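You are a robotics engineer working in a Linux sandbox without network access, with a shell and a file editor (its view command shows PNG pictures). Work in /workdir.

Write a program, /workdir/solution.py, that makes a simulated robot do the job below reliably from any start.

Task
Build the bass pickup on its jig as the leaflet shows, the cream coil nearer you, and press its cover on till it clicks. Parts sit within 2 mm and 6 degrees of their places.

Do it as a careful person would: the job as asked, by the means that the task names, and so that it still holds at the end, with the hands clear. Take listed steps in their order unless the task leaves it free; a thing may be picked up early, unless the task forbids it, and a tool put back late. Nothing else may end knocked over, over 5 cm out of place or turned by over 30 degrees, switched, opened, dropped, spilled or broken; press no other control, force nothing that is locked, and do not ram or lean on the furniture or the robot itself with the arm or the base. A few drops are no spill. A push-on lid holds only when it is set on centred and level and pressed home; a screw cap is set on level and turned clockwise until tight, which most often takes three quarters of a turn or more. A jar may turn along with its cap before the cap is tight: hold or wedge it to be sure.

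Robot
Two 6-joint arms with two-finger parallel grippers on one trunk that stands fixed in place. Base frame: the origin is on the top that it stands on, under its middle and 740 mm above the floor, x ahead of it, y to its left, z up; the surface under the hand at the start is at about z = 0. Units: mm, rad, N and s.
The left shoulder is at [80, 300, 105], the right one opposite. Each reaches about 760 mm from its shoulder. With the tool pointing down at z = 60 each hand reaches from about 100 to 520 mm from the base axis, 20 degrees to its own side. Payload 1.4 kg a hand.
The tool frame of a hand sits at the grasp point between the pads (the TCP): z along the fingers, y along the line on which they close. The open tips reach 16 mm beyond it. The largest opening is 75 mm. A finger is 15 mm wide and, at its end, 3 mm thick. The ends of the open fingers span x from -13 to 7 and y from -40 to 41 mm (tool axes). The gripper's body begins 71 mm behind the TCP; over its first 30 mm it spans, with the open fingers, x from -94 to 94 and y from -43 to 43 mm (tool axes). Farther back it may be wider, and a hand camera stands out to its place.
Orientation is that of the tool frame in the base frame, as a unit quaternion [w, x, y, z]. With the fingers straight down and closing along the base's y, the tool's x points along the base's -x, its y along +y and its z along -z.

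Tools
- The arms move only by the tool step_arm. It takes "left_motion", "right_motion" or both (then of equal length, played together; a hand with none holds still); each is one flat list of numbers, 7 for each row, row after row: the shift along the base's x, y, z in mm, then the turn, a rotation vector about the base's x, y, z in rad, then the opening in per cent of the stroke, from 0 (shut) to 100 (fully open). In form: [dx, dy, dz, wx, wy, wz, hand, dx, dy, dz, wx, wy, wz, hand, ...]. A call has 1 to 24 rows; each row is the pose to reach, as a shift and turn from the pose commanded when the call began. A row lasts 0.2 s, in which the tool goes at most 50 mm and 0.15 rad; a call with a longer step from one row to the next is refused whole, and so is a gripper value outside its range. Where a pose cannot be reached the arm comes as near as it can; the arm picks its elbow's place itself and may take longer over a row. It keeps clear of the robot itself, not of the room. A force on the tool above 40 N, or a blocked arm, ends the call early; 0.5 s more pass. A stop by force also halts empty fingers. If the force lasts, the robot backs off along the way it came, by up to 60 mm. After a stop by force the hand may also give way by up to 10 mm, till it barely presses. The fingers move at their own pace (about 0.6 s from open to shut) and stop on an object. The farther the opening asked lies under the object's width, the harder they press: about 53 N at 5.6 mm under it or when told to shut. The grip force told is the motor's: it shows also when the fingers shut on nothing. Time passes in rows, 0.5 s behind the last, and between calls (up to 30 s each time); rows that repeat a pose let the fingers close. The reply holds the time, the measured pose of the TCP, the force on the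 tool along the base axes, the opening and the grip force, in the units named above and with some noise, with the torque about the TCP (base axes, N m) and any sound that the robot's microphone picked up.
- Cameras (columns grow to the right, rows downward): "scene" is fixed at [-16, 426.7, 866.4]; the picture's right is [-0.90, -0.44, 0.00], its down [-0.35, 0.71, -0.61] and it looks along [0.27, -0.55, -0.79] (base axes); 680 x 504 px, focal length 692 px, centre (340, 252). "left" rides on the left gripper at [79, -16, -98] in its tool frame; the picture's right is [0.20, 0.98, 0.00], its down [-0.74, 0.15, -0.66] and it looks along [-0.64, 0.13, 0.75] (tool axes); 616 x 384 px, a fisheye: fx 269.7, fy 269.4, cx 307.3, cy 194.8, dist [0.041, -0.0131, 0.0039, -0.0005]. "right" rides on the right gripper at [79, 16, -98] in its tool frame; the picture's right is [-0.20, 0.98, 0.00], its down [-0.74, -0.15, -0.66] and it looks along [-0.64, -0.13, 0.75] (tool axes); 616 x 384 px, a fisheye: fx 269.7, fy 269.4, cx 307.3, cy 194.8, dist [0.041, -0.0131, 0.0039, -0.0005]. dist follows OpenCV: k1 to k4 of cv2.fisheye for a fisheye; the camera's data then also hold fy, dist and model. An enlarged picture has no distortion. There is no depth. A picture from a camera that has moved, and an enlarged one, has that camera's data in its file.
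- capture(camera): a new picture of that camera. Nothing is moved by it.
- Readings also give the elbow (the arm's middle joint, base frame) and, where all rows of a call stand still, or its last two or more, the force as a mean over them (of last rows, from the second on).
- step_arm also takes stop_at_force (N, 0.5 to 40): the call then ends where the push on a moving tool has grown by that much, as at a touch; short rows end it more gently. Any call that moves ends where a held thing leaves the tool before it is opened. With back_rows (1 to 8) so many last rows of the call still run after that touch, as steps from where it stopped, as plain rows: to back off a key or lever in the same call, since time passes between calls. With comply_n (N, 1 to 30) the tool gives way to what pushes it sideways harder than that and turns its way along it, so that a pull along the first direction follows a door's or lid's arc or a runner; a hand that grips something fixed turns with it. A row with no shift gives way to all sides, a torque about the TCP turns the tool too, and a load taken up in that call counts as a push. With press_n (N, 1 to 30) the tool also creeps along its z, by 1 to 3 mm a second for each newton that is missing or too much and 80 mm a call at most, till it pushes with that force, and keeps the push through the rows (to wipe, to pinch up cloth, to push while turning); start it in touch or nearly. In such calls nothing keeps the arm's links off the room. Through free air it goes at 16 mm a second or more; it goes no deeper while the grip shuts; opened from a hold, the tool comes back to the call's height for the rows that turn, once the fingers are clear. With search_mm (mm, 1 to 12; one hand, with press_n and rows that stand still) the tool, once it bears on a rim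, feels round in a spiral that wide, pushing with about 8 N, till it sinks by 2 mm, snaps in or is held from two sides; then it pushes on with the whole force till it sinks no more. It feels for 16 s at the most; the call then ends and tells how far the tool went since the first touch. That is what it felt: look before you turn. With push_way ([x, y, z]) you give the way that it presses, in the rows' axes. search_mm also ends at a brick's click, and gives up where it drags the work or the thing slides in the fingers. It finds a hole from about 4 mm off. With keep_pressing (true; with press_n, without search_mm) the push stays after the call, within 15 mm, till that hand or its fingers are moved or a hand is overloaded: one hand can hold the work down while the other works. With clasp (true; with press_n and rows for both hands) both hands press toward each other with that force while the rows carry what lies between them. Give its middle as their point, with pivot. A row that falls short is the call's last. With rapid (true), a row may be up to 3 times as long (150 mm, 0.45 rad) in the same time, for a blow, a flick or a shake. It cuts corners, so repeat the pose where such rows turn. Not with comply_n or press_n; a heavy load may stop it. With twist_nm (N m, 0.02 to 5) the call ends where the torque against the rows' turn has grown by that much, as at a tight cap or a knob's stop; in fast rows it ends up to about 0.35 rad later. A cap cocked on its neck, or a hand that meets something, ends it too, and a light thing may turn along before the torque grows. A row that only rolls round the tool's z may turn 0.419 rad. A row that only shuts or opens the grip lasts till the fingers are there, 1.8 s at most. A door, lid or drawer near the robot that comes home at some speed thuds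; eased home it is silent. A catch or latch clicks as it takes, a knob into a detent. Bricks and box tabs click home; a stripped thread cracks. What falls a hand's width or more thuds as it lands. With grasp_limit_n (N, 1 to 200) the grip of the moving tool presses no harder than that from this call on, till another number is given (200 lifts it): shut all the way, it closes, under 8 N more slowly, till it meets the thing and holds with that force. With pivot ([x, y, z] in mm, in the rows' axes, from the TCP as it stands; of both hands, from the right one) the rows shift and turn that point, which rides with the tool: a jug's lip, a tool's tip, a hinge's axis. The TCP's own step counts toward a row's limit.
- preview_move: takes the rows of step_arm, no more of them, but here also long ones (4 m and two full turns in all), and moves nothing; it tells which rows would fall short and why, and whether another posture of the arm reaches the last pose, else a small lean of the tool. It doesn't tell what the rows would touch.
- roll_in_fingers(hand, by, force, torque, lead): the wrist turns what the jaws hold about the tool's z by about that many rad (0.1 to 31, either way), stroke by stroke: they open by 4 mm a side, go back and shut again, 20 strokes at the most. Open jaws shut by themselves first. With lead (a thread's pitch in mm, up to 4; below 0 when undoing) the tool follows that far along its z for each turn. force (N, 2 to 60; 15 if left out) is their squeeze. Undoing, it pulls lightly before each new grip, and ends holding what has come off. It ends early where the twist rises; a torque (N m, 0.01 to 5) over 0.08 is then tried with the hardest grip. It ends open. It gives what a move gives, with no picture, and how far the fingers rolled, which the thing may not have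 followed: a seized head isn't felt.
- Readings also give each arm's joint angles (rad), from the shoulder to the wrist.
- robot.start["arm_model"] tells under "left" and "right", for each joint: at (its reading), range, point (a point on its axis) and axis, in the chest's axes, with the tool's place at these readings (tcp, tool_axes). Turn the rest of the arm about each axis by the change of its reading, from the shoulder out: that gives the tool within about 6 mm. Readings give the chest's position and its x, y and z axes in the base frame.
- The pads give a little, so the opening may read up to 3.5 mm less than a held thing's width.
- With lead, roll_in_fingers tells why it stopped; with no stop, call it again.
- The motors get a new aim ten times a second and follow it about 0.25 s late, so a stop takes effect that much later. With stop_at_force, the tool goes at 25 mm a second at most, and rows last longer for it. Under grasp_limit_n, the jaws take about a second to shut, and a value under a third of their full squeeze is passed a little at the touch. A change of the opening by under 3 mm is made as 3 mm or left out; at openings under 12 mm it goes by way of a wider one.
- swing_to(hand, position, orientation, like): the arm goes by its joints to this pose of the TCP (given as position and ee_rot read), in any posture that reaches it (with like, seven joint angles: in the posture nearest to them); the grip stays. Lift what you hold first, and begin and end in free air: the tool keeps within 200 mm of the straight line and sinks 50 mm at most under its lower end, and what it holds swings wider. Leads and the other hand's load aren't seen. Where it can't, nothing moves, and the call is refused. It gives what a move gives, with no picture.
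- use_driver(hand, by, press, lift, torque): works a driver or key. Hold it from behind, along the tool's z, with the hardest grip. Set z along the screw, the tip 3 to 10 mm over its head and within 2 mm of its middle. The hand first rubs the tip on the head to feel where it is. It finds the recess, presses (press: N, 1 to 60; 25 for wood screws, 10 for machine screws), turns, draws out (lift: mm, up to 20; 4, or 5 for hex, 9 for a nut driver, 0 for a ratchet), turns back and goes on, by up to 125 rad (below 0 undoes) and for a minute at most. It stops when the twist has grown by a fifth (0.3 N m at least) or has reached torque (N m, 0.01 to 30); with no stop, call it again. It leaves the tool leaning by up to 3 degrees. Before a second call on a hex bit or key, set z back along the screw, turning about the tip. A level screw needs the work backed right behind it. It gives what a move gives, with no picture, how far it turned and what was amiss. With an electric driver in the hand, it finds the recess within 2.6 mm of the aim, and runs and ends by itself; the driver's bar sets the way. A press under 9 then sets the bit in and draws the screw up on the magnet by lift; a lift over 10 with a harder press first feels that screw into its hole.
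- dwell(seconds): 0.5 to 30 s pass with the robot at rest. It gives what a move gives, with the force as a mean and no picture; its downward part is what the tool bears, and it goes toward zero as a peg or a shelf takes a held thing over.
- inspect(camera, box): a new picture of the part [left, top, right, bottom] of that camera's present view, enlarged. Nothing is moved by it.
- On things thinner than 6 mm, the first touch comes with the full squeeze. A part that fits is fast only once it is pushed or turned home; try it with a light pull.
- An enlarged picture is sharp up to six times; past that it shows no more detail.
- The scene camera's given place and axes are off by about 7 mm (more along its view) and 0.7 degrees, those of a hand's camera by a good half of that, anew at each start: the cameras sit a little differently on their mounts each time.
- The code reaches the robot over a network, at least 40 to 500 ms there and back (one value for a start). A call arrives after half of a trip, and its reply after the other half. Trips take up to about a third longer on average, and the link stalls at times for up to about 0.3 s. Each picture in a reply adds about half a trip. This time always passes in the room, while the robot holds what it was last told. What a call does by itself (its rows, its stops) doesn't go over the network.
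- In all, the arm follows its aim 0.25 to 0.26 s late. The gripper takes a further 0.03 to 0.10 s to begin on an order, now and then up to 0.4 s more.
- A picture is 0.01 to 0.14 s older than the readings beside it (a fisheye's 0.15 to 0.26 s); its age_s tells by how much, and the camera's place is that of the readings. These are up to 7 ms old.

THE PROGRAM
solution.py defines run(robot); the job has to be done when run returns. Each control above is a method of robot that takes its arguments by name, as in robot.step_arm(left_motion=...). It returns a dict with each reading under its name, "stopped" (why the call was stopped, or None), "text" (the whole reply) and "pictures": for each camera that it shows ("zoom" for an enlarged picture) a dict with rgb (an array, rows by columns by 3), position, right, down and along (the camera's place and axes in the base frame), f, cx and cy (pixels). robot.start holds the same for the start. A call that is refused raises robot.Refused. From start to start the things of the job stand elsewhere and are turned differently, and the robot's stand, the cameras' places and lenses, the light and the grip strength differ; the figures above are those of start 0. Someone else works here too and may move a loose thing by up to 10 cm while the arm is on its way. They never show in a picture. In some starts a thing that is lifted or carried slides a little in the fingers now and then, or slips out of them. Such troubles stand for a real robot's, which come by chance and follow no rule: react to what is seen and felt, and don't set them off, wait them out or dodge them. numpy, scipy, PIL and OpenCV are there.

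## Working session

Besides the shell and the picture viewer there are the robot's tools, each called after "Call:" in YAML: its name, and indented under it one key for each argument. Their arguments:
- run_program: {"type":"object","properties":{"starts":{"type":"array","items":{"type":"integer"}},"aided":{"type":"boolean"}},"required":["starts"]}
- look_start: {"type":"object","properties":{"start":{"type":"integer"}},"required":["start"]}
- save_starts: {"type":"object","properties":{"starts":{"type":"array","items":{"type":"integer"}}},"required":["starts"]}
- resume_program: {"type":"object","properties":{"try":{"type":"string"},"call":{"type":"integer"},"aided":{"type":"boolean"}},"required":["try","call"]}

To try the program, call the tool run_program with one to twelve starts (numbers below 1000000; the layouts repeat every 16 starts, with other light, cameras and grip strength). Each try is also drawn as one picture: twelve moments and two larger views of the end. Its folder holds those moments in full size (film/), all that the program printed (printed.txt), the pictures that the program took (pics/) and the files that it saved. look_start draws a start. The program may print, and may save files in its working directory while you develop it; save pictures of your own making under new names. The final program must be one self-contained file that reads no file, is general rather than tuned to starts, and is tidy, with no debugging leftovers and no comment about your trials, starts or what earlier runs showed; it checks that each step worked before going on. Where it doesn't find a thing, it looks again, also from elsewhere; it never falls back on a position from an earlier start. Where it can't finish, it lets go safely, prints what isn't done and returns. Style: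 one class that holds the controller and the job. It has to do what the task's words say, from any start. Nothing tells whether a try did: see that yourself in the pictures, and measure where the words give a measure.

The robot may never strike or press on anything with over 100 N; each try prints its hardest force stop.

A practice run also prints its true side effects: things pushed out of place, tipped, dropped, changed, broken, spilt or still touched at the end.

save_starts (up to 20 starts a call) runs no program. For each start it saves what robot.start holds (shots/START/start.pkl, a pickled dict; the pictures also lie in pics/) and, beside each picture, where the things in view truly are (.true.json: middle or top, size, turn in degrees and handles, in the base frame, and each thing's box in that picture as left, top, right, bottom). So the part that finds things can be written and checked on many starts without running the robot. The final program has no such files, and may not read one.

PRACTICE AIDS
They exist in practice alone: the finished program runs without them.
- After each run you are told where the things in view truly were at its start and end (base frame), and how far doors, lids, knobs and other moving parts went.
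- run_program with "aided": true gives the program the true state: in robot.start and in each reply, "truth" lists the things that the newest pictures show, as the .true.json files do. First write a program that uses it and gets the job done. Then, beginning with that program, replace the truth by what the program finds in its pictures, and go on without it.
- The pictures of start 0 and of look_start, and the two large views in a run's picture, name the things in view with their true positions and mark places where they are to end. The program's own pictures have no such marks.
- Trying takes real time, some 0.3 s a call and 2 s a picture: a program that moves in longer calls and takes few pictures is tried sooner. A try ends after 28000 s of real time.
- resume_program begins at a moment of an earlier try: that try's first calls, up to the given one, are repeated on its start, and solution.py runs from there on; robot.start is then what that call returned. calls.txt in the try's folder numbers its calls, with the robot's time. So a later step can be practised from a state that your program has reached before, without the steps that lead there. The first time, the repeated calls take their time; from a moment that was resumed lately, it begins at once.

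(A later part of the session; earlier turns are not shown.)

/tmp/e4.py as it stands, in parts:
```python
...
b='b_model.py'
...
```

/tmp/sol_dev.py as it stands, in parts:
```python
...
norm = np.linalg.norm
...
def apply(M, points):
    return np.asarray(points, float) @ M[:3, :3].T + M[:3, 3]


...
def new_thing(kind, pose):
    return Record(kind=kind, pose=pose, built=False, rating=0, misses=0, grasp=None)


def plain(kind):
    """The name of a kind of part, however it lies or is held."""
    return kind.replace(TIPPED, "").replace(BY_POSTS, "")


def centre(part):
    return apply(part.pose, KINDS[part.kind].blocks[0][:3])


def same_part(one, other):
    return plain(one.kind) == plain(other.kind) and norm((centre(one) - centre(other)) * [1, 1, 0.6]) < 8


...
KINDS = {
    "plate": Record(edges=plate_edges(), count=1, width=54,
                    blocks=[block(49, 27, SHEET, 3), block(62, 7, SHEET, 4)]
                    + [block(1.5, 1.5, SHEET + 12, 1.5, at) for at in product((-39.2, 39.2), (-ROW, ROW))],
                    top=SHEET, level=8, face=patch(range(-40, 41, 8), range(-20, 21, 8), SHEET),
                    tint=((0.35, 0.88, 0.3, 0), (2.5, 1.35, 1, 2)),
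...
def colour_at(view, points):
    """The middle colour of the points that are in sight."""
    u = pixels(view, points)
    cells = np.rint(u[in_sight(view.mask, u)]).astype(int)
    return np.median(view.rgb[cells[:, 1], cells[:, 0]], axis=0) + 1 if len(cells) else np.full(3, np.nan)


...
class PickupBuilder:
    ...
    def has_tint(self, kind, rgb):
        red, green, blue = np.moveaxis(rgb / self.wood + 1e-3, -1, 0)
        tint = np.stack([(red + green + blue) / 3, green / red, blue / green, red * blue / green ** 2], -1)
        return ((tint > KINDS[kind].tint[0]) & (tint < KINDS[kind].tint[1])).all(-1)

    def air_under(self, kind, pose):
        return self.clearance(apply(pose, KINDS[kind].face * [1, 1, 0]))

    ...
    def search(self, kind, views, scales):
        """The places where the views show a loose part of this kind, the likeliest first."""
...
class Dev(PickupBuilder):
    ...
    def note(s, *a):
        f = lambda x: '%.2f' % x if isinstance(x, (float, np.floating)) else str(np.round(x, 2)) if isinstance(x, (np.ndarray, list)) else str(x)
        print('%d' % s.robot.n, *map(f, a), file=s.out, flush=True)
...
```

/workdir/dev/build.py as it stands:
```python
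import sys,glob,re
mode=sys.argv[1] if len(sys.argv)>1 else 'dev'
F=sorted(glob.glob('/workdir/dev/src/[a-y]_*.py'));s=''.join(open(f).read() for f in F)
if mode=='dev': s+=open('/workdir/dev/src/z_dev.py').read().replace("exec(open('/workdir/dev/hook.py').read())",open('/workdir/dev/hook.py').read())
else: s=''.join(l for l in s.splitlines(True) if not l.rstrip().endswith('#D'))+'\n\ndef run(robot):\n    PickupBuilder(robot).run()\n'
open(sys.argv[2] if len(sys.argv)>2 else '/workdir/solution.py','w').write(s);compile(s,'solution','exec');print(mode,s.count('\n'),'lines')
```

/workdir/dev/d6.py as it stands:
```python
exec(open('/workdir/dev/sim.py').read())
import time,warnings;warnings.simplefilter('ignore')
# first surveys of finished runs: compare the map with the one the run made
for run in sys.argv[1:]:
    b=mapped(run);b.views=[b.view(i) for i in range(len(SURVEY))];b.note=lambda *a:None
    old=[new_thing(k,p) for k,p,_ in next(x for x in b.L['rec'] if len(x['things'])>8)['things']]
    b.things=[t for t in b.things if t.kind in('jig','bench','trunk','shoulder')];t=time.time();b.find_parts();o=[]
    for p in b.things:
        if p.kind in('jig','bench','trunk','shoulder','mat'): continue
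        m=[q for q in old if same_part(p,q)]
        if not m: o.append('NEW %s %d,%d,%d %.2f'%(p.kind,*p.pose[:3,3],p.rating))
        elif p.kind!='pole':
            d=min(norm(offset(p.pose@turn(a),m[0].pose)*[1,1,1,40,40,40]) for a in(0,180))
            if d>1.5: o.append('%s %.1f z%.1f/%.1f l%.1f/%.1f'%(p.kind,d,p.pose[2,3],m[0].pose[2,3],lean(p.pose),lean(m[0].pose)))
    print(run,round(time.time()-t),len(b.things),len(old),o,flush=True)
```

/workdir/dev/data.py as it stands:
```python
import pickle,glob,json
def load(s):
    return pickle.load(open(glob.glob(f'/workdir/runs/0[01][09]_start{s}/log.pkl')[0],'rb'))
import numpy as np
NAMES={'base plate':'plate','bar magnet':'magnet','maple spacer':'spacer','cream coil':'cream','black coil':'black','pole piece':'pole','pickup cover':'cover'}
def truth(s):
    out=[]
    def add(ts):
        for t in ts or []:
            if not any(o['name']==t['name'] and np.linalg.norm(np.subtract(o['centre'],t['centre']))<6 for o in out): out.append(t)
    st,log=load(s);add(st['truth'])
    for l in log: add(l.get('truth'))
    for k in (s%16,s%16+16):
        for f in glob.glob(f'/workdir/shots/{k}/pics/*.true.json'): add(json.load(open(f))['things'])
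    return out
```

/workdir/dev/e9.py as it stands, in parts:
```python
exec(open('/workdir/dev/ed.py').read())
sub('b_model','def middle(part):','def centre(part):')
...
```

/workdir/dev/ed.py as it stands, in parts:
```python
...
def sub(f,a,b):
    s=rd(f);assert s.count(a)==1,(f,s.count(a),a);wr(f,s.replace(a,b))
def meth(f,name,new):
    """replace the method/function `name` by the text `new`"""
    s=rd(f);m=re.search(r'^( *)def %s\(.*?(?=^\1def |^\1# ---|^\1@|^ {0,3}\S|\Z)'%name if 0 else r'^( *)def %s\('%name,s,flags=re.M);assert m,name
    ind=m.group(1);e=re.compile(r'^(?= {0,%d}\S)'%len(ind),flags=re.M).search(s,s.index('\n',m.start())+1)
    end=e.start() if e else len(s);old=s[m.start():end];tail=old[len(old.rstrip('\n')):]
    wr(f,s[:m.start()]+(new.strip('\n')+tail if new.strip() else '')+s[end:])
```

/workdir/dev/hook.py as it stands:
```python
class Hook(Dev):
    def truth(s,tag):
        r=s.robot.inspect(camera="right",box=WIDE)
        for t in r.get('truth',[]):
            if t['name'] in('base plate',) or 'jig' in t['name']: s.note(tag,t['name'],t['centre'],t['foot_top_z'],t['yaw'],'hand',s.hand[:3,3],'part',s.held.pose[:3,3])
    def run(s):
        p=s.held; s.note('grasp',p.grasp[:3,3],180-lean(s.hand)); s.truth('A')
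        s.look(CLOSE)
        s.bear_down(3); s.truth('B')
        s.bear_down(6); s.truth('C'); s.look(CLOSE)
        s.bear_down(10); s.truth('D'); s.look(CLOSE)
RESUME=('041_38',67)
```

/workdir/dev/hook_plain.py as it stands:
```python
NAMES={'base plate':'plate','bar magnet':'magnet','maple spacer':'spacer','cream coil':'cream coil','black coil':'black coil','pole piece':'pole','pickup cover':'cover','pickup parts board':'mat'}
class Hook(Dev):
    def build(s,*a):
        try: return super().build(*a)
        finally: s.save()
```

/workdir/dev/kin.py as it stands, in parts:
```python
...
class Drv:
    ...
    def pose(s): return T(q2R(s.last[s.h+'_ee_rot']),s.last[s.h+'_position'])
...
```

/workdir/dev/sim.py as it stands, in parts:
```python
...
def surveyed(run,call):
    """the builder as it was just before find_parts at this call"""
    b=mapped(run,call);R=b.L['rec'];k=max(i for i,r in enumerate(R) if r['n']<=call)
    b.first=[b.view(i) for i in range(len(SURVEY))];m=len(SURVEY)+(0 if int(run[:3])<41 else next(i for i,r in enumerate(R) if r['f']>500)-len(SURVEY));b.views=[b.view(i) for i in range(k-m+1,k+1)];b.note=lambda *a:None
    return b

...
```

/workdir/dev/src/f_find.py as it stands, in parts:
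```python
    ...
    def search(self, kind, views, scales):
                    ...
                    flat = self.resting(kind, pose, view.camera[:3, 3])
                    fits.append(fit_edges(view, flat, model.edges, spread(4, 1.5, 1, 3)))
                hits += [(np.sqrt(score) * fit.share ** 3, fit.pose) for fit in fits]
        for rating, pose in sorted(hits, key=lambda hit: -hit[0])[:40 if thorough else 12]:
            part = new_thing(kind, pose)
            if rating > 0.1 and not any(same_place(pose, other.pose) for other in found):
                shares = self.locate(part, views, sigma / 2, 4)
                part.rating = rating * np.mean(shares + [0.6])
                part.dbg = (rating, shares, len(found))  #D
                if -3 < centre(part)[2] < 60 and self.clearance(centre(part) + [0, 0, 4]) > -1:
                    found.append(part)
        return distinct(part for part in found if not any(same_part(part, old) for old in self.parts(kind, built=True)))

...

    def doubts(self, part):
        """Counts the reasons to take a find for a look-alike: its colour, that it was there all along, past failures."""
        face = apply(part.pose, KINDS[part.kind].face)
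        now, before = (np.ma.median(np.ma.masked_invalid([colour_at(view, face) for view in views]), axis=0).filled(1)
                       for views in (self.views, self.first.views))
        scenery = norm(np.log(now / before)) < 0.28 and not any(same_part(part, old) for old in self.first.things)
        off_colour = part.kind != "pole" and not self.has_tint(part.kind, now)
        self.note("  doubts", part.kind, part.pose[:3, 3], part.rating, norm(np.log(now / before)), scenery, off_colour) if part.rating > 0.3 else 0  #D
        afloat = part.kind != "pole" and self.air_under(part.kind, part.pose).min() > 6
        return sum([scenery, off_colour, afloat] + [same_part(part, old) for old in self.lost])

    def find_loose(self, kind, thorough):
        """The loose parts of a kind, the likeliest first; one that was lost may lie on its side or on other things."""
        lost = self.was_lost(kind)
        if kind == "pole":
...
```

```bash
cd /workdir; sleep 60; ls dev/cands | wc -l; cat > dev/d10.py <<'E'
import pickle,glob,sys,numpy as np
np.set_printoptions(precision=2,suppress=True,linewidth=200)
C=[pickle.load(open(f,'rb')) for f in sorted(glob.glob('/workdir/dev/cands/*.pkl'))]
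def true(c,f):
    for t in c['T']:
        if np.linalg.norm(f['c'][:2]-t[:2])<14 and not any(np.linalg.norm(b[:2]-t[:2])<9 and abs(b[2]-t[2])<3 for b in c['built']): return t
    return None
def base(f):
    scen=f['diff']<.28 and not f['old']
    return f['rating']*.6**(scen+(not f['tint'])+(f['air'].min()>6))
def show(score,verbose):
    n=0;m=[]
    for c in C:
        F=sorted(c['F'],key=lambda f:-score(f));good=[f for f in F if true(c,f) is not None];bad=[f for f in F if true(c,f) is None]
        ok=bool(good) and good[0] is F[0];n+=ok
        m.append((score(good[0]) if good else 0,score(bad[0]) if bad else 0))
        if verbose and (not ok or verbose>1 or score(good[0])<.35 or bad and score(bad[0])>.3):
            print(c['run'],c['call'],c['kind'],'OK' if ok else 'BAD',[t[:5].round().astype(int).tolist() for t in c['T']])
            for f in [f for f in F if any(f is g for g in good[:3]) or any(f is g for g in bad[:2])]:
                print('    ','+' if true(c,f) is not None else '-','T' if 'side' in f['kind'] else ' ',f['c'].round(),'lean %.0f r %.2f s %.2f diff %.2f old %d tint %d air %.1f/%.1f in %.1f'%(np.degrees(np.arccos(min(f['pose'][2,2],1))),f['rating'],score(f),f['diff'],f['old'],f['tint'],f['air'].min(),f['air'].max(),f['inside']),'%.2f'%f['dbg'][0],np.array(f['dbg'][1]))
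    m=np.array(m);print('top ok',n,'of',len(C),'true<.25',(m[:,0]<.25).sum(),'true<.35',(m[:,0]<.35).sum(),'ghost>.35',(m[:,1]>.35).sum(),'ghost>.25',(m[:,1]>.25).sum())
if __name__=='__main__': show(base,1)
E
python3 dev/d10.py
```

```text
57
037_32 169 magnet OK [[238, -83, 25, 22, 28]]
     +   [245. -86.  25.] lean 1 r 0.77 s 0.77 diff 1.10 old 0 tint 1 air 1.7/2.3 in 7.7 0.86 [1.   0.99 0.85 0.94 0.98]
     -   [243. -69.  17.] lean 1 r 0.37 s 0.37 diff 0.94 old 0 tint 1 air -4.4/-3.3 in -0.5 0.57 [0.81 0.47 0.91 0.52 0.5  0.75]
     -   [246. -99.  19.] lean 5 r 0.23 s 0.23 diff 1.14 old 0 tint 1 air -4.5/-0.1 in -0.6 0.35 [0.71 0.57 0.67 0.77]
     + T [248. -87.  17.] lean 5 r 0.18 s 0.18 diff 1.18 old 0 tint 1 air -8.9/-4.5 in 0.2 0.33 [0.69 0.47 0.53 0.5 ]
     + T [239. -69.  13.] lean 2 r 0.12 s 0.07 diff 0.58 old 0 tint 0 air -8.1/-6.3 in -1.0 0.20 []
037_33 169 magnet OK [[262, -137, 24, 20, 28]]
     +   [ 259. -139.   25.] lean 0 r 0.77 s 0.77 diff 1.10 old 0 tint 1 air 1.4/1.5 in 7.4 0.87 [0.9  0.84 1.   1.   0.91]
     -   [ 251. -123.   40.] lean 1 r 0.33 s 0.33 diff 1.09 old 0 tint 1 air 4.7/17.2 in 10.7 0.64 [0.34 0.91 0.45 0.34 0.44]
     +   [ 257. -126.   24.] lean 1 r 0.16 s 0.16 diff 1.07 old 0 tint 1 air 0.1/0.9 in 2.8 0.21 [0.72 0.76 0.8  0.74 0.9 ]
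     -   [ 263. -154.   23.] lean 1 r 0.16 s 0.16 diff 1.08 old 0 tint 1 air -0.2/0.8 in 5.8 0.25 [0.46 0.73 0.75 0.78 0.73 0.39]
     +   [ 251. -133.   45.] lean 18 r 0.12 s 0.07 diff 0.36 old 0 tint 0 air 12.5/25.3 in 10.7 0.25 [0.23 0.73 0.49 0.27 0.57]
037_40 119 magnet BAD [[373, -11, 11, 8, 14]]
     -   [388. -19.  17.] lean 3 r 0.52 s 0.52 diff 0.18 old 1 tint 1 air 4.4/7.2 in 7.3 0.67 [0.96 0.98 0.66 0.69]
     - T [392. 125.   6.] lean 0 r 0.34 s 0.20 diff 0.51 old 0 tint 0 air -0.5/-0.0 in 11.5 0.57 [0.32 0.48 0.34 0.57 0.81 0.93 0.66]
037_40 160 magnet BAD [[329, -18, 7, 0, 15]]
     -   [345. -25.   8.] lean 1 r 0.67 s 0.67 diff 0.69 old 0 tint 1 air 2.0/5.7 in 3.9 0.76 [1.   0.97 1.   0.85 0.85]
     - T [ 517. -274.   15.] lean 2 r 0.36 s 0.22 diff 0.30 old 0 tint 0 air 6.3/9.5 in 5.9 0.51 [0.5  0.39 0.93 0.92 0.93]
037_40 389 cream coil BAD [[289, -28, 7, 0, 13]]
     -   [304. -35.   8.] lean 1 r 0.75 s 0.75 diff 1.42 old 0 tint 1 air 1.3/1.6 in 10.2 0.81 [1.   1.   1.   1.   0.93 0.89 0.98]
     -   [ 554. -252.    2.] lean 32 r 0.24 s 0.24 diff 0.32 old 0 tint 1 air -11.5/4.0 in -0.5 0.36 [0.42 0.32 0.92 0.85 0.88]
     +   [287. -27.   7.] lean 2 r 0.16 s 0.16 diff 1.42 old 0 tint 1 air 0.4/1.3 in 13.4 0.25 [0.6  0.62 0.69 0.64 0.59 0.54 0.77]
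     +   [292. -32.  -1.] lean 2 r 0.07 s 0.07 diff 1.04 old 0 tint 1 air -7.8/-6.6 in 5.2 0.15 [0.35 0.34 0.66 0.4  0.47 0.4  0.63]
037_40 606 cover BAD [[262, -262, 11, 0, 22]]
     -   [ 276. -270.   11.] lean 0 r 0.75 s 0.75 diff 0.95 old 0 tint 1 air -0.1/0.2 in 16.8 0.81 [0.99 0.91 1.   1.   1.   0.94 1.  ]
     -   [ 259. -280.   11.] lean 0 r 0.31 s 0.31 diff 0.98 old 0 tint 1 air -0.4/0.1 in 21.6 0.41 [0.76 0.86 0.9  0.68 0.83 0.74 0.74 0.71]
038_41 313 cream coil OK [[267, 33, 7, 0, 13]]
     +   [270.  36.   9.] lean 0 r 0.68 s 0.68 diff 1.22 old 0 tint 1 air 2.1/2.8 in 15.1 0.81 [1.   0.88 1.   0.59 0.99]
     -   [ 556. -153.   -3.] lean 38 r 0.41 s 0.41 diff 0.30 old 0 tint 1 air -13.5/-1.9 in -3.3 0.51 [0.74 0.82 0.91 0.99]
     -   [ 555. -182.   -2.] lean 37 r 0.36 s 0.36 diff 0.40 old 0 tint 1 air -12.6/-2.6 in -2.3 0.47 [0.78 0.75 0.66 0.99]
     + T [261.  22.  -2.] lean 12 r 0.12 s 0.12 diff 0.58 old 0 tint 1 air -17.1/-9.2 in 3.9 0.26 [0.1  0.24 0.35 0.35 0.75 0.74]
041_32 169 spacer OK [[413, -82, 18, 15, 21], [277, -83, 3, 0, 6]]
     +   [285. -86.   4.] lean 0 r 0.81 s 0.81 diff 1.05 old 0 tint 1 air 1.1/1.1 in 7.1 0.84 [1.   1.   1.   0.97 1.   1.   0.97 1.   1.   0.97]
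     + T [285. -86.   4.] lean 0 r 0.72 s 0.72 diff 1.05 old 0 tint 1 air 1.8/1.9 in 6.8 0.84 [0.68 0.83 0.99 0.97 1.   1.   0.93 0.98 0.76 0.7 ]
     + T [413. -86.  24.] lean 1 r 0.62 s 0.62 diff 1.08 old 0 tint 1 air 5.6/13.2 in 10.6 0.75 [0.67 0.83 0.93 0.82 0.93 0.99]
     - T [426. -89.   9.] lean 0 r 0.49 s 0.49 diff 0.43 old 1 tint 1 air -1.5/-1.1 in -1.4 0.65 [0.65 0.86 0.93 0.7  0.64 0.88]
     - T [364. 233.  11.] lean 1 r 0.40 s 0.24 diff 0.45 old 0 tint 0 air 7.9/8.5 in 12.9 0.58 [0.93 0.78 0.78 0.51 0.51 0.76]
041_32 224 spacer OK [[413, -82, 18, 15, 21], [281, -85, 3, 0, 6]]
     +   [288. -87.   4.] lean 0 r 0.79 s 0.79 diff 1.06 old 0 tint 1 air 0.8/1.0 in 6.8 0.84 [1.   0.96 1.   1.   1.   1.   0.99 0.92 1.   0.96]
     + T [289. -87.   4.] lean 0 r 0.69 s 0.69 diff 1.05 old 0 tint 1 air 1.5/1.6 in 6.5 0.84 [0.68 0.67 1.   0.99 1.   1.   0.96 0.92 0.55 0.67]
     + T [413. -86.  24.] lean 1 r 0.61 s 0.61 diff 1.10 old 0 tint 1 air 5.5/13.2 in 10.5 0.77 [0.6  0.83 0.83 0.75 0.96 0.99]
     - T [427. -88.   9.] lean 2 r 0.51 s 0.51 diff 0.45 old 0 tint 1 air -2.8/-1.1 in -1.1 0.68 [0.64 0.93 1.   0.6  0.71 0.77]
     - T [271. 241.   6.] lean 2 r 0.39 s 0.23 diff 0.38 old 0 tint 0 air 3.0/4.6 in 8.0 0.57 [0.93 0.75 0.54 0.63]
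041_32 581 cream coil OK [[201, -60, 36, 22, 51]]
     + T [214. -63.  22.] lean 3 r 0.25 s 0.25 diff 0.59 old 0 tint 1 air -8.3/-5.7 in 1.2 0.49 [0.34 0.75 0.4  0.51 0.39 0.32 0.79 0.3  0.51 0.77 0.51 0.55]
     -   [ 503. -228.   11.] lean 37 r 0.32 s 0.19 diff 0.07 old 0 tint 1 air 0.4/10.6 in 10.8 0.45 [0.52 0.54 0.9  0.84 0.92]
     - T [216. -68.  47.] lean 6 r 0.17 s 0.17 diff 1.25 old 0 tint 1 air 2.5/10.3 in 17.7 0.34 [0.7  0.38 0.79 0.46 0.41 0.53 0.34 0.33 0.47 0.46 0.44 0.54]
     +   [195. -66.  42.] lean 5 r 0.11 s 0.06 diff 0.34 old 0 tint 0 air 9.5/15.2 in 16.3 0.24 [0.24 0.43 0.4  0.48 0.73 0.39 0.35 0.49 0.43 0.42 0.5 ]
     +   [204. -62.  32.] lean 3 r 0.09 s 0.06 diff 0.56 old 0 tint 0 air 1.8/10.0 in 7.3 0.18 [0.45 0.47 0.51 0.53 0.66 0.42 0.35 0.51 0.42 0.49 0.63]
041_35 132 magnet OK [[249, -82, 25, 20, 30]]
     +   [241. -84.  28.] lean 2 r 0.46 s 0.46 diff 1.56 old 0 tint 1 air 4.2/6.2 in 10.1 0.72 [0.87 0.7  0.63 0.45 0.64 0.89 0.52 0.29 0.82 0.97 0.19]
     - T [ 516. -249.    8.] lean 6 r 0.34 s 0.34 diff 0.47 old 0 tint 1 air -3.3/1.0 in 3.6 0.55 [0.27 0.59 0.9  0.64 0.53 0.77]
     + T [238. -84.  23.] lean 0 r 0.16 s 0.16 diff 1.57 old 0 tint 1 air -0.7/-0.5 in 9.2 0.24 [0.67 0.67 0.66 0.68 0.65 0.71 0.67 0.67 0.68 0.67 0.68 0.71]
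     -   [238. -63.  13.] lean 2 r 0.15 s 0.15 diff 1.57 old 0 tint 1 air -8.6/-6.8 in -2.6 0.24 []
041_38 337 magnet OK [[385, -13, 14, 8, 20]]
     +   [394. -11.   9.] lean 2 r 0.56 s 0.33 diff 0.04 old 0 tint 1 air -2.6/-0.5 in -1.6 0.69 [1.   1.   0.87 0.85 0.81 0.74 0.58]
     -   [550. -83.  55.] lean 0 r 0.40 s 0.24 diff 0.33 old 0 tint 0 air 48.6/52.1 in 48.6 0.58 [0.56 0.9  0.67]
     -   [ 551. -199.    2.] lean 0 r 0.35 s 0.21 diff 0.39 old 0 tint 0 air -0.8/-0.6 in 5.2 0.46 [0.42 0.72 0.82 0.86 0.87 0.87 0.92]
     + T [378. -23.  24.] lean 10 r 0.13 s 0.08 diff 0.07 old 0 tint 1 air 4.4/9.7 in 10.2 0.26 [0.38 0.39 0.7  0.66 0.4  0.44 0.38]
041_40 134 magnet BAD [[322, -114, 17, 0, 34]]
     -   [ 338. -126.   10.] lean 11 r 0.38 s 0.38 diff 1.12 old 0 tint 1 air -6.9/7.1 in -1.8 0.58 [0.76 0.97 0.54 0.65 0.58 0.75 0.5  0.82 0.86 0.47 0.5  0.5 ]
     - T [376. 103.  19.] lean 0 r 0.38 s 0.23 diff 0.50 old 0 tint 1 air 13.4/13.5 in 25.4 0.53 [0.5  0.62 0.66 0.67 0.81 0.92 0.8  0.75 0.9  0.54]
     +   [ 326. -124.   19.] lean 8 r 0.15 s 0.15 diff 1.10 old 0 tint 1 air -1.3/14.2 in 3.8 0.29 [0.24 0.35 0.48 0.63 0.6  0.71 0.3  0.39 0.55 0.78 0.6 ]
041_46 319 spacer OK [[254, -123, 21, 18, 24], [306, -131, 11, 8, 13]]
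     + T [ 304. -132.   11.] lean 0 r 0.76 s 0.76 diff 1.03 old 0 tint 1 air 0.6/0.7 in 5.3 0.80 [0.98 1.   1.   1.   1.   0.99 1.   0.99 1.   0.82]
     +   [ 252. -123.   22.] lean 0 r 0.74 s 0.74 diff 0.48 old 0 tint 1 air 0.7/0.9 in 6.7 0.81 [1.   1.   1.   1.   1.   1.   0.84 0.97 0.59 0.99]
     + T [ 252. -123.   23.] lean 0 r 0.67 s 0.67 diff 0.47 old 0 tint 1 air 2.1/2.2 in 7.1 0.78 [0.9  0.94 0.79 1.   1.   0.62 0.8  0.87 0.96 0.98]
     -   [ 254. -147.   21.] lean 0 r 0.32 s 0.32 diff 0.46 old 0 tint 1 air -0.1/0.0 in 5.9 0.50 [0.48 0.72 0.61 0.61 0.93 0.7  0.55 0.73 0.67 0.52]
     - T [ 254. -147.   21.] lean 1 r 0.27 s 0.27 diff 0.41 old 0 tint 1 air -0.0/0.6 in 5.0 0.42 [0.58 0.76 0.58 0.63 0.85 0.62 0.55 0.77 0.46 0.62]
041_46 744 cream coil OK [[148, -120, 11, 0, 22]]
     + T [ 147. -125.   14.] lean 1 r 0.65 s 0.65 diff 0.40 old 0 tint 1 air 2.3/3.1 in 15.7 0.87 [1.   0.93 0.99 0.78 0.69 0.78 0.48 0.51 0.62 0.82 0.81]
     - T [311. 128.   2.] lean 4 r 0.36 s 0.36 diff 0.33 old 0 tint 1 air -9.8/-8.9 in 11.7 0.50 [0.52 0.78 0.71 0.85 0.83 0.8  0.67]
     -   [ 510. -256.   -1.] lean 39 r 0.32 s 0.32 diff 0.42 old 0 tint 1 air -11.4/0.1 in -1.3 0.47 [0.47 0.62 0.92 0.69 0.96 0.45]
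top ok 52 of 57 true<.25 5 true<.35 7 ghost>.35 10 ghost>.25 26
```

```bash
cd /workdir; cat > /tmp/x.py <<'E'
exec(open('/workdir/dev/sim.py').read())
import time,warnings;warnings.simplefilter('ignore')
for run,call in (('041_32',169),):
    b=surveyed(run,call);kind='spacer'
    first=[new_thing(k,p) for k,p,_ in next(x for x in b.L['rec'] if len(x['things'])>8)['things']]
    print([centre(p).round() for p in first if p.kind==kind])
    b.things=[x for x in b.things if x.built or plain(x.kind)!=kind]
    for sc in ((1,),(0.96,1,1.05,1.1,1.16)):
        t=time.time()
        for p in b.search(kind,b.views,sc)[:6]: print(sc,centre(p).round(),'%.2f'%p.rating,'%.2f'%p.dbg[0],np.array(p.dbg[1]),b.air_under(kind,p.pose).min().round(1))
        print(time.time()-t)
E
python3 /tmp/x.py
```

```text
[array([387., -86.,  18.]), array([422., -86.,  19.])]
(1,) [421. -86.  19.] 0.69 0.76 [0.95 0.9  0.95 0.97 0.96 1.  ] 0.8
(1,) [279. -80.  18.] 0.54 0.79 [0.48 0.65 0.91 0.81 0.69 0.98 0.27 0.64 0.8  0.68] 9.3
(1,) [277. -94.  19.] 0.52 0.71 [0.64 0.47 0.96 0.95 0.96 0.81 0.65 0.6  0.81 0.66] 8.0
(1,) [282. -89.   9.] 0.49 0.65 [0.45 0.68 0.95 0.97 1.   0.89 0.34 0.58 0.97 0.93] 5.6
(1,) [272. -87.  17.] 0.47 0.68 [0.58 0.58 0.66 0.9  0.48 0.55 0.81 1.   0.73 0.62] 2.3
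3.482755184173584
(0.96, 1, 1.05, 1.1, 1.16) [285. -86.   4.] 0.81 0.84 [1.   1.   1.   0.97 1.   1.   0.97 1.   1.   0.97] 1.1
(0.96, 1, 1.05, 1.1, 1.16) [421. -86.  19.] 0.59 0.66 [0.95 0.89 0.94 0.97 0.95 1.  ] 0.8
(0.96, 1, 1.05, 1.1, 1.16) [279. -79.  18.] 0.56 0.82 [0.56 0.63 1.   0.32 0.93 0.7  0.97 0.29 0.64 0.81 0.69] 8.6
(0.96, 1, 1.05, 1.1, 1.16) [278. -95.  17.] 0.56 0.81 [0.3  0.62 0.9  0.97 1.   0.76 0.62 0.65 0.65 0.5 ] 8.0
(0.96, 1, 1.05, 1.1, 1.16) [413. -86.  24.] 0.55 0.71 [0.47 0.83 0.84 0.8  0.96 0.98] 5.4
(0.96, 1, 1.05, 1.1, 1.16) [542.  62.   3.] 0.36 0.50 [0.73 0.79 0.91 0.71 0.59] -0.4
13.786206245422363
```

```bash
cd /workdir; cat > dev/d11.py <<'E'
exec(open('/workdir/dev/d10.py').read().replace("if __name__=='__main__'","if 0"))
OFF={}
for c in C:
    s=c['run'].split('_')[1]
    for t in c['T']:
        for f in c['F']:
            if f['rating']>.64 and np.linalg.norm(f['c'][:2]-t[:2])<20: OFF.setdefault(s,[]).append(f['c'][:2]-t[:2])
OFF={k:np.median(v,0) for k,v in OFF.items()};print(OFF)
def which(c,f):
    o=OFF.get(c['run'].split('_')[1],0)
    for k,t in enumerate(c['T']):
        if np.linalg.norm(np.r_[f['c'][:2]-o-t[:2],.6*(f['c'][2]-t[2])])<8.5 : return k
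def same(a,b): return np.linalg.norm((a['c']-b['c'])*[1,1,.6])<8
def ev(score,verbose=False):
    res=[]
    for c in C:
        F=sorted(c['F'],key=lambda f:-score(f));F=[f for k,f in enumerate(F) if not any(same(f,g) for g in F[:k])]
        n=sum(not any(np.linalg.norm(b[:2]-OFF.get(c['run'].split('_')[1],0)-t[:2])<9 and abs(b[2]-t[2])<3 for b in c['built']) for t in c['T'])
        good=[f for f in F if which(c,f) is not None];bad=[f for f in F if which(c,f) is None]
        g=score(good[0]) if good else 0; g2=score(good[1]) if len(good)>1 else 0;b=score(bad[0]) if bad else 0
        res.append((g,b,g2 if n>1 else np.nan))
        if verbose and (g<.36 or b>.3 or n>1 and g2<max(b,.36)):
            print(c['run'],c['call'],c['kind'],n,[t[:5].round().astype(int).tolist() for t in c['T']])
            for f in good[:n]+bad[:1]:
                print('    ','+' if which(c,f) is not None else '-','T' if 'side' in f['kind'] else ' ',f['c'].round(),'lean %.0f r %.2f s %.2f diff %.2f old %d tint %d air %.1f/%.1f in %.1f'%(np.degrees(np.arccos(min(f['pose'][2,2],1))),f['rating'],score(f),f['diff'],f['old'],f['tint'],f['air'].min(),f['air'].max(),f['inside']),'%.2f'%f['dbg'][0],np.array(f['dbg'][1]))
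    r=np.array(res);print('top ok',(r[:,0]>r[:,1]).sum(),'true<.25',(r[:,0]<.25).sum(),'true<.35',(r[:,0]<.35).sum(),'ghost>.35',(r[:,1]>.35).sum(),'ghost>.25',(r[:,1]>.25).sum(),'second bad',(r[:,2]<r[:,1]).sum(),'/',np.isfinite(r[:,2]).sum(),'margin',np.sort(r[:,0]/r[:,1])[:8])
def new(f,a=2.5,b=4,c=.5,d=.2,e=3):
    scen=0 if f['old'] else np.clip((c-f['diff'])/d,0,1)
    fl=np.clip((f['air'].min()-a)/b,0,2); su=np.clip((-np.median(f['air'])-e)/b,0,2)
    return f['rating']*.6**(scen+(not f['tint'])+fl+su)
if __name__=='__main__':
    ev(base)
    for a in (2,3,4):
        for c in (.4,.5,.6):
            print(a,c,end=' ');ev(lambda f:new(f,a=a,c=c))
    ev(new,True)
E
python3 dev/d11.py
```

```text
{'32': array([ 7.45, -2.95]), '33': array([-3.41, -1.48]), '40': array([15.49, -7.4 ]), '42': array([-2.75,  1.09]), '45': array([-6.87, -4.13]), '34': array([-0.41,  1.74]), '38': array([8.19, 2.67]), '41': array([2.07, 2.03]), '46': array([-1.56, -0.1 ])}
top ok 55 true<.25 2 true<.35 3 ghost>.35 9 ghost>.25 29 second bad 1 / 15 margin [0.   0.22 1.38 1.4  1.55 1.64 1.66 1.66]
2 0.4 top ok 55 true<.25 2 true<.35 3 ghost>.35 4 ghost>.25 17 second bad 1 / 15 margin [0.   0.29 1.47 1.55 1.64 1.64 1.79 1.82]
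2 0.5 top ok 55 true<.25 2 true<.35 4 ghost>.35 3 ghost>.25 16 second bad 1 / 15 margin [0.   0.29 1.64 1.64 1.76 1.79 1.85 1.88]
2 0.6 top ok 55 true<.25 2 true<.35 5 ghost>.35 2 ghost>.25 13 second bad 1 / 15 margin [0.   0.26 1.27 1.64 1.85 1.87 1.89 2.09]
3 0.4 top ok 55 true<.25 2 true<.35 3 ghost>.35 5 ghost>.25 19 second bad 1 / 15 margin [0.   0.29 1.47 1.55 1.64 1.64 1.79 1.82]
3 0.5 top ok 55 true<.25 2 true<.35 4 ghost>.35 4 ghost>.25 18 second bad 1 / 15 margin [0.   0.29 1.64 1.65 1.7  1.76 1.79 1.9 ]
3 0.6 top ok 55 true<.25 2 true<.35 5 ghost>.35 3 ghost>.25 15 second bad 1 / 15 margin [0.   0.26 1.31 1.64 1.65 1.87 2.09 2.14]
4 0.4 top ok 55 true<.25 2 true<.35 3 ghost>.35 5 ghost>.25 19 second bad 1 / 15 margin [0.   0.29 1.47 1.55 1.64 1.64 1.79 1.82]
4 0.5 top ok 55 true<.25 2 true<.35 4 ghost>.35 4 ghost>.25 18 second bad 1 / 15 margin [0.   0.29 1.64 1.65 1.7  1.76 1.79 1.8 ]
4 0.6 top ok 55 true<.25 2 true<.35 5 ghost>.35 3 ghost>.25 15 second bad 1 / 15 margin [0.   0.26 1.31 1.64 1.65 1.87 2.09 2.19]
037_32 169 magnet 1 [[238, -83, 25, 22, 28]]
     +   [245. -86.  25.] lean 1 r 0.77 s 0.77 diff 1.10 old 0 tint 1 air 1.7/2.3 in 7.7 0.86 [1.   0.99 0.85 0.94 0.98]
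     -   [243. -69.  17.] lean 1 r 0.37 s 0.33 diff 0.94 old 0 tint 1 air -4.4/-3.3 in -0.5 0.57 [0.81 0.47 0.91 0.52 0.5  0.75]
037_40 606 cover 1 [[262, -262, 11, 0, 22]]
     +   [ 276. -270.   11.] lean 0 r 0.75 s 0.75 diff 0.95 old 0 tint 1 air -0.1/0.2 in 16.8 0.81 [0.99 0.91 1.   1.   1.   0.94 1.  ]
     -   [ 259. -280.   11.] lean 0 r 0.31 s 0.31 diff 0.98 old 0 tint 1 air -0.4/0.1 in 21.6 0.41 [0.76 0.86 0.9  0.68 0.83 0.74 0.74 0.71]
038_33 352 spacer 2 [[463, -132, 18, 15, 21], [321, -126, 3, 0, 6]]
     +   [ 318. -128.    3.] lean 0 r 0.74 s 0.74 diff 1.15 old 0 tint 1 air -0.1/0.1 in 5.9 0.80 [1.   1.   0.98 0.96 1.  ]
     +   [ 460. -134.   18.] lean 1 r 0.72 s 0.72 diff 0.06 old 1 tint 1 air 0.2/7.3 in 6.1 0.86 [1.  1.  1.  0.6]
     - T [ 309. -133.   20.] lean 0 r 0.41 s 0.41 diff 0.58 old 0 tint 1 air 0.8/1.2 in 4.0 0.55 [0.41 0.7  0.84 0.87 0.92 0.91]
038_33 400 spacer 2 [[463, -132, 18, 15, 21], [305, -134, 21, 18, 24]]
     +   [ 301. -135.   21.] lean 0 r 0.70 s 0.70 diff 0.52 old 0 tint 1 air 0.4/0.4 in 6.4 0.78 [1.   1.   1.   0.99 0.99 0.64]
     +   [ 460. -134.   19.] lean 1 r 0.67 s 0.67 diff 0.02 old 1 tint 1 air 0.6/7.8 in 6.6 0.85 [0.76 1.   1.   0.61]
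     - T [ 465. -141.   10.] lean 1 r 0.54 s 0.32 diff 0.05 old 0 tint 1 air -1.9/-0.1 in -1.8 0.74 [0.38 0.89 0.99 0.78]
038_38 201 spacer 2 [[463, -132, 18, 15, 21], [429, -132, 18, 15, 21]]
     +   [ 438. -129.   18.] lean 1 r 0.75 s 0.75 diff 0.06 old 1 tint 1 air -0.2/7.1 in 5.7 0.85 [1.   1.   0.96 0.99 0.73]
     +   [ 471. -129.   18.] lean 1 r 0.67 s 0.67 diff 0.09 old 1 tint 1 air -0.3/7.2 in 1.8 0.86 [0.86 1.   1.   0.41]
     -   [ 466. -123.   26.] lean 3 r 0.55 s 0.33 diff 0.01 old 0 tint 1 air -2.9/15.1 in -1.7 0.83 [0.79 0.71 1.   0.21]
038_46 274 spacer 2 [[387, -100, 18, 15, 21], [209, -133, 28, 20, 35]]
     + T [ 388. -102.   14.] lean 2 r 0.53 s 0.53 diff 0.10 old 1 tint 1 air -2.4/3.9 in 0.4 0.66 [0.7  0.98 1.   0.73]
     +   [ 206. -134.   24.] lean 1 r 0.27 s 0.16 diff 0.21 old 0 tint 1 air -0.9/0.6 in 0.7 0.38 [0.87 0.74 0.64 0.71 0.63]
     - T [392. -96.   9.] lean 1 r 0.39 s 0.28 diff 0.37 old 0 tint 1 air -2.0/-1.5 in 0.0 0.53 [0.47 0.81 0.9  0.86]
041_32 169 spacer 2 [[413, -82, 18, 15, 21], [277, -83, 3, 0, 6]]
     +   [285. -86.   4.] lean 0 r 0.81 s 0.81 diff 1.05 old 0 tint 1 air 1.1/1.1 in 7.1 0.84 [1.   1.   1.   0.97 1.   1.   0.97 1.   1.   0.97]
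     +   [421. -86.  19.] lean 0 r 0.59 s 0.59 diff 0.09 old 1 tint 1 air 0.8/8.0 in 6.8 0.66 [0.95 0.89 0.94 0.97 0.95 1.  ]
     - T [426. -89.   9.] lean 0 r 0.49 s 0.49 diff 0.43 old 1 tint 1 air -1.5/-1.1 in -1.4 0.65 [0.65 0.86 0.93 0.7  0.64 0.88]
041_32 224 spacer 2 [[413, -82, 18, 15, 21], [281, -85, 3, 0, 6]]
     +   [288. -87.   4.] lean 0 r 0.79 s 0.79 diff 1.06 old 0 tint 1 air 0.8/1.0 in 6.8 0.84 [1.   0.96 1.   1.   1.   1.   0.99 0.92 1.   0.96]
     +   [420. -86.  20.] lean 2 r 0.60 s 0.60 diff 0.13 old 1 tint 1 air 0.6/8.9 in 6.5 0.72 [0.96 0.93 0.95 0.79 0.96 0.59]
     - T [427. -88.   9.] lean 2 r 0.51 s 0.45 diff 0.45 old 0 tint 1 air -2.8/-1.1 in -1.1 0.68 [0.64 0.93 1.   0.6  0.71 0.77]
041_32 581 cream coil 1 [[201, -60, 36, 22, 51]]
     +   [204. -62.  32.] lean 3 r 0.09 s 0.06 diff 0.56 old 0 tint 0 air 1.8/10.0 in 7.3 0.18 [0.45 0.47 0.51 0.53 0.66 0.42 0.35 0.51 0.42 0.49 0.63]
     -   [ 503. -228.   11.] lean 37 r 0.32 s 0.19 diff 0.07 old 0 tint 1 air 0.4/10.6 in 10.8 0.45 [0.52 0.54 0.9  0.84 0.92]
041_35 132 magnet 1 [[249, -82, 25, 20, 30]]
     -   [241. -84.  28.] lean 2 r 0.46 s 0.36 diff 1.56 old 0 tint 1 air 4.2/6.2 in 10.1 0.72 [0.87 0.7  0.63 0.45 0.64 0.89 0.52 0.29 0.82 0.97 0.19]
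041_38 337 magnet 1 [[385, -13, 14, 8, 20]]
     +   [394. -11.   9.] lean 2 r 0.56 s 0.33 diff 0.04 old 0 tint 1 air -2.6/-0.5 in -1.6 0.69 [1.   1.   0.87 0.85 0.81 0.74 0.58]
     -   [ 551. -199.    2.] lean 0 r 0.35 s 0.16 diff 0.39 old 0 tint 0 air -0.8/-0.6 in 5.2 0.46 [0.42 0.72 0.82 0.86 0.87 0.87 0.92]
041_46 140 magnet 1 [[271, -120, 6, 0, 12]]
     + T [ 268. -121.    8.] lean 3 r 0.57 s 0.34 diff 0.29 old 0 tint 1 air 1.2/3.8 in 7.6 0.66 [0.61 0.65 1.   0.97 1.   0.97 0.93 0.81 0.93 0.96 0.91]
     -   [ 264. -125.   22.] lean 8 r 0.35 s 0.20 diff 0.25 old 0 tint 1 air 2.9/4.8 in 4.4 0.54 [0.5  0.91 0.83 0.81 0.31 0.87 0.49 0.34 0.5  0.91]
041_46 744 cream coil 1 [[148, -120, 11, 0, 22]]
     + T [ 147. -125.   14.] lean 1 r 0.65 s 0.51 diff 0.40 old 0 tint 1 air 2.3/3.1 in 15.7 0.87 [1.   0.93 0.99 0.78 0.69 0.78 0.48 0.51 0.62 0.82 0.81]
     - T [301. 118.  12.] lean 2 r 0.30 s 0.30 diff 0.83 old 0 tint 1 air 0.5/1.1 in 21.9 0.48 [0.49 0.7  0.68 0.84 0.67 0.63 0.45]
top ok 55 true<.25 2 true<.35 4 ghost>.35 4 ghost>.25 16 second bad 1 / 15 margin [0.   0.29 1.64 1.7  1.74 1.76 1.79 1.9 ]
```

```bash
cd /workdir; python3 - <<'E'
exec(open('/workdir/dev/ed.py').read())
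meth('f_find','doubts','''    def doubts(self, part):
        """Sums the reasons to take a find for a look-alike: its colour, its level, that it was there all along."""
        face = apply(part.pose, KINDS[part.kind].face)
        now, before = (np.ma.median(np.ma.masked_invalid([colour_at(view, face) for view in views]), axis=0).filled(1)
                       for views in (self.views, self.first.views))
        doubts = sum(same_part(part, old) for old in self.lost)
        if not any(same_part(part, old) for old in self.first.things):
            doubts += np.clip(2 - 5 * norm(np.log(now / before)), 0, 1)
        if part.kind != "pole":
            air = self.air_under(part.kind, part.pose)
            doubts += np.clip(max(air.min(), -np.median(air)) / 4 - 0.7, 0, 2) + (not self.has_tint(part.kind, now))
        self.note("  doubts", part.kind, part.pose[:3, 3], part.rating, norm(np.log(now / before)), doubts) if part.rating > 0.3 else 0  #D
        return doubts
''')
sub('f_find','''                part.dbg = (rating, shares, len(found))  #D
''','')
E
cat dev/ed.py; cp dev/hook_plain.py dev/hook.py; ls runs | grep -E "^03[56]" | tr '\n' ' '
(OMP_NUM_THREADS=1 python3 dev/d6.py 035_176 035_177 035_178 035_179 035_180 035_181 035_182 035_183 > /tmp/a.txt 2>&1 &) ; sleep 4; OMP_NUM_THREADS=1 python3 dev/d6.py 036_188 036_189 036_190 036_191 > /tmp/b.txt 2>&1;  cat /tmp/a.txt /tmp/b.txt
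```

```text
import re
def rd(f): return open('/workdir/dev/src/'+f.replace('.py','')+'.py').read()
def wr(f,s): open('/workdir/dev/src/'+f.replace('.py','')+'.py','w').write(s)
def sub(f,a,b):
    s=rd(f);assert s.count(a)==1,(f,s.count(a),a);wr(f,s.replace(a,b))
def meth(f,name,new):
    """replace the method/function `name` by the text `new`"""
    s=rd(f);m=re.search(r'^( *)def %s\(.*?(?=^\1def |^\1# ---|^\1@|^ {0,3}\S|\Z)'%name if 0 else r'^( *)def %s\('%name,s,flags=re.M);assert m,name
    ind=m.group(1);e=re.compile(r'^(?= {0,%d}\S)'%len(ind),flags=re.M).search(s,s.index('\n',m.start())+1)
    end=e.start() if e else len(s);old=s[m.start():end];tail=old[len(old.rstrip('\n')):]
    wr(f,s[:m.start()]+(new.strip('\n')+tail if new.strip() else '')+s[end:])
035_start176 035_start179 035_start181 035_start183 035_start189 035_start191 036_start177 036_start178 036_start180 036_start182 036_start184 036_start185 036_start186 036_start187 036_start188 036_start190 035_176 21 23 23 []
Traceback (most recent call last):
  File "/workdir/dev/d6.py", line 5, in <module>
    b=mapped(run);b.views=[b.view(i) for i in range(len(SURVEY))];b.note=lambda *a:None
  File "<string>", line 53, in mapped
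  File "<string>", line 20, in run_builder
IndexError: list index out of range
036_188 21 23 23 []
Traceback (most recent call last):
  File "/workdir/dev/d6.py", line 5, in <module>
    b=mapped(run);b.views=[b.view(i) for i in range(len(SURVEY))];b.note=lambda *a:None
  File "<string>", line 53, in mapped
  File "<string>", line 20, in run_builder
IndexError: list index out of range
```

```bash
cd /workdir; (OMP_NUM_THREADS=1 python3 dev/d6.py 035_179 035_181 035_183 035_189 035_191 036_177 036_178 > /tmp/a.txt 2>&1 &) ; sleep 4; OMP_NUM_THREADS=1 python3 dev/d6.py 036_180 036_182 036_184 036_185 036_186 036_187 036_190 > /tmp/b.txt 2>&1; sleep 8; cat /tmp/a.txt /tmp/b.txt
```

```text
035_179 22 23 23 ['NEW pole 488,-93,8 0.20']
035_181 22 23 23 []
035_183 23 23 23 []
035_189 21 23 23 []
035_191 21 23 23 []
036_177 20 23 23 []
036_178 22 22 22 []
036_180 21 23 23 []
036_182 22 23 23 []
036_184 22 23 23 []
036_185 21 23 23 []
036_186 22 23 23 []
036_187 20 23 23 []
036_190 21 23 23 []
```

```bash
cd /workdir; cat dev/hook_drop.py; cat dev/n.sh; cp -r dev/src dev/src_v23; cp dev/hook_late.py dev/hook.py; python3 dev/build.py dev
```

```text
NAMES={'base plate':'plate','bar magnet':'magnet','maple spacer':'spacer','cream coil':'cream coil','black coil':'black coil','pole piece':'pole','pickup cover':'cover','pickup parts board':'mat'}
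class Hook(Dev):
    """practice harness: lets parts fall during the carry to test the recovery"""
    def __init__(s,robot):
        s.fuse=None; s.true={}; s.dropped=None; s.surveys=0
        s.rng=np.random.default_rng(int('0'+''.join(c for c in os.getcwd().split('start')[-1] if c.isdigit()))+SEED)
        s.left={k:int(s.rng.random()<p)*n for k,p,n in PLAN}
        super().__init__(robot)
    def place(s,part,host,local):
        k=plain(part.kind); s.fuse=None
        if s.left.get(k) and (k!='pole' or s.rng.random()<0.6):
            s.left[k]-=1; s.fuse=int(s.rng.integers(2,12))
        try: return super().place(part,host,local)
        finally: s.fuse=None
    def play(s,poses,**o):
        if s.held and s.fuse is not None:
            if s.fuse>=len(poses)-1 and not o: s.fuse-=len(poses)-1
            elif o: s.fuse=None
            else:
                k=s.fuse; s.fuse=None; part=s.held
                P=(poses[:k+2]+poses[:k+2][-1:]*3)[:24]
                rows=np.array(s.rows(s.pose_at(s.q),P)).reshape(-1,7)
                s.opening=min(75,span(part,part.grasp)+8)
                rows[min(k,22):,6]=s.opening/0.75
                s.take_in(s.robot.step_arm(right_motion=rows.ravel().tolist()))
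                s.note('DROP',part.kind,part.pose[:3,3],s.reading['text'].count('thud'))
                s.dropped=plain(part.kind); s.surveys=0; s.true={}
                s.reading['text']+=' left the tool'; s.check_grip()
        return super().play(poses,**o)
    def look(s,box=WIDE):
        r=s.robot.inspect(camera="right",box=box)
        for t in r.get('truth',[]):
            if t['name'] in NAMES: s.true[(NAMES[t['name']],)+tuple(np.round(np.array(t['centre'][:2])/6))]=t
        view=make_view(r["pictures"]["zoom"]); view.q,view.gap=s.q,s.gap; s.set_camera(view); s.seen(view)
        return view
    def survey(s,aside=0):
        s.true={}; super().survey(aside)
    def find_parts(s,thorough=False):
        super().find_parts(thorough)
        if s.dropped:
            if s.dropped=='pole': s.note('TRUE pole',*['%d,%d,%d'%tuple(t['centre']) for k,t in s.true.items() if k[0]=='pole' and abs(t['centre'][2]-32)>1.2])
            for k,t in s.true.items():
                if k[0]==s.dropped!='pole': s.note('TRUE',k[0],np.array(t['centre']),np.array(t['foot_top_z']),t['yaw'])
            s.surveys+=1
            if s.surveys>4: raise RuntimeError('harness: too many surveys')
    def build(s,*a):
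        if a[0]=='pole' and len(s.parts('pole',True))>=POLES: return
        try:
            r=super().build(*a); s.surveys=0; return r
        finally: s.save()
SEED=1; POLES=8
PLAN=[('plate',.5,1),('magnet',.9,1),('spacer',.8,2),('black coil',.6,1),('cream coil',.6,1),('pole',1,3),('cover',.5,1)]
#!/bin/bash
# brief notes of a run
grep -E "==|SETBACK|!!|aside|STOP|END|DROP|TRUE|drag|SEAT|FELT|cal |plan|HEIGHT" runs/$1/notes.txt | grep -v "force on the tool changed" | sed -E 's/\[[^]]*\]$//; s/ +/ /g' | cut -c1-${2:-150}
dev 2094 lines
```

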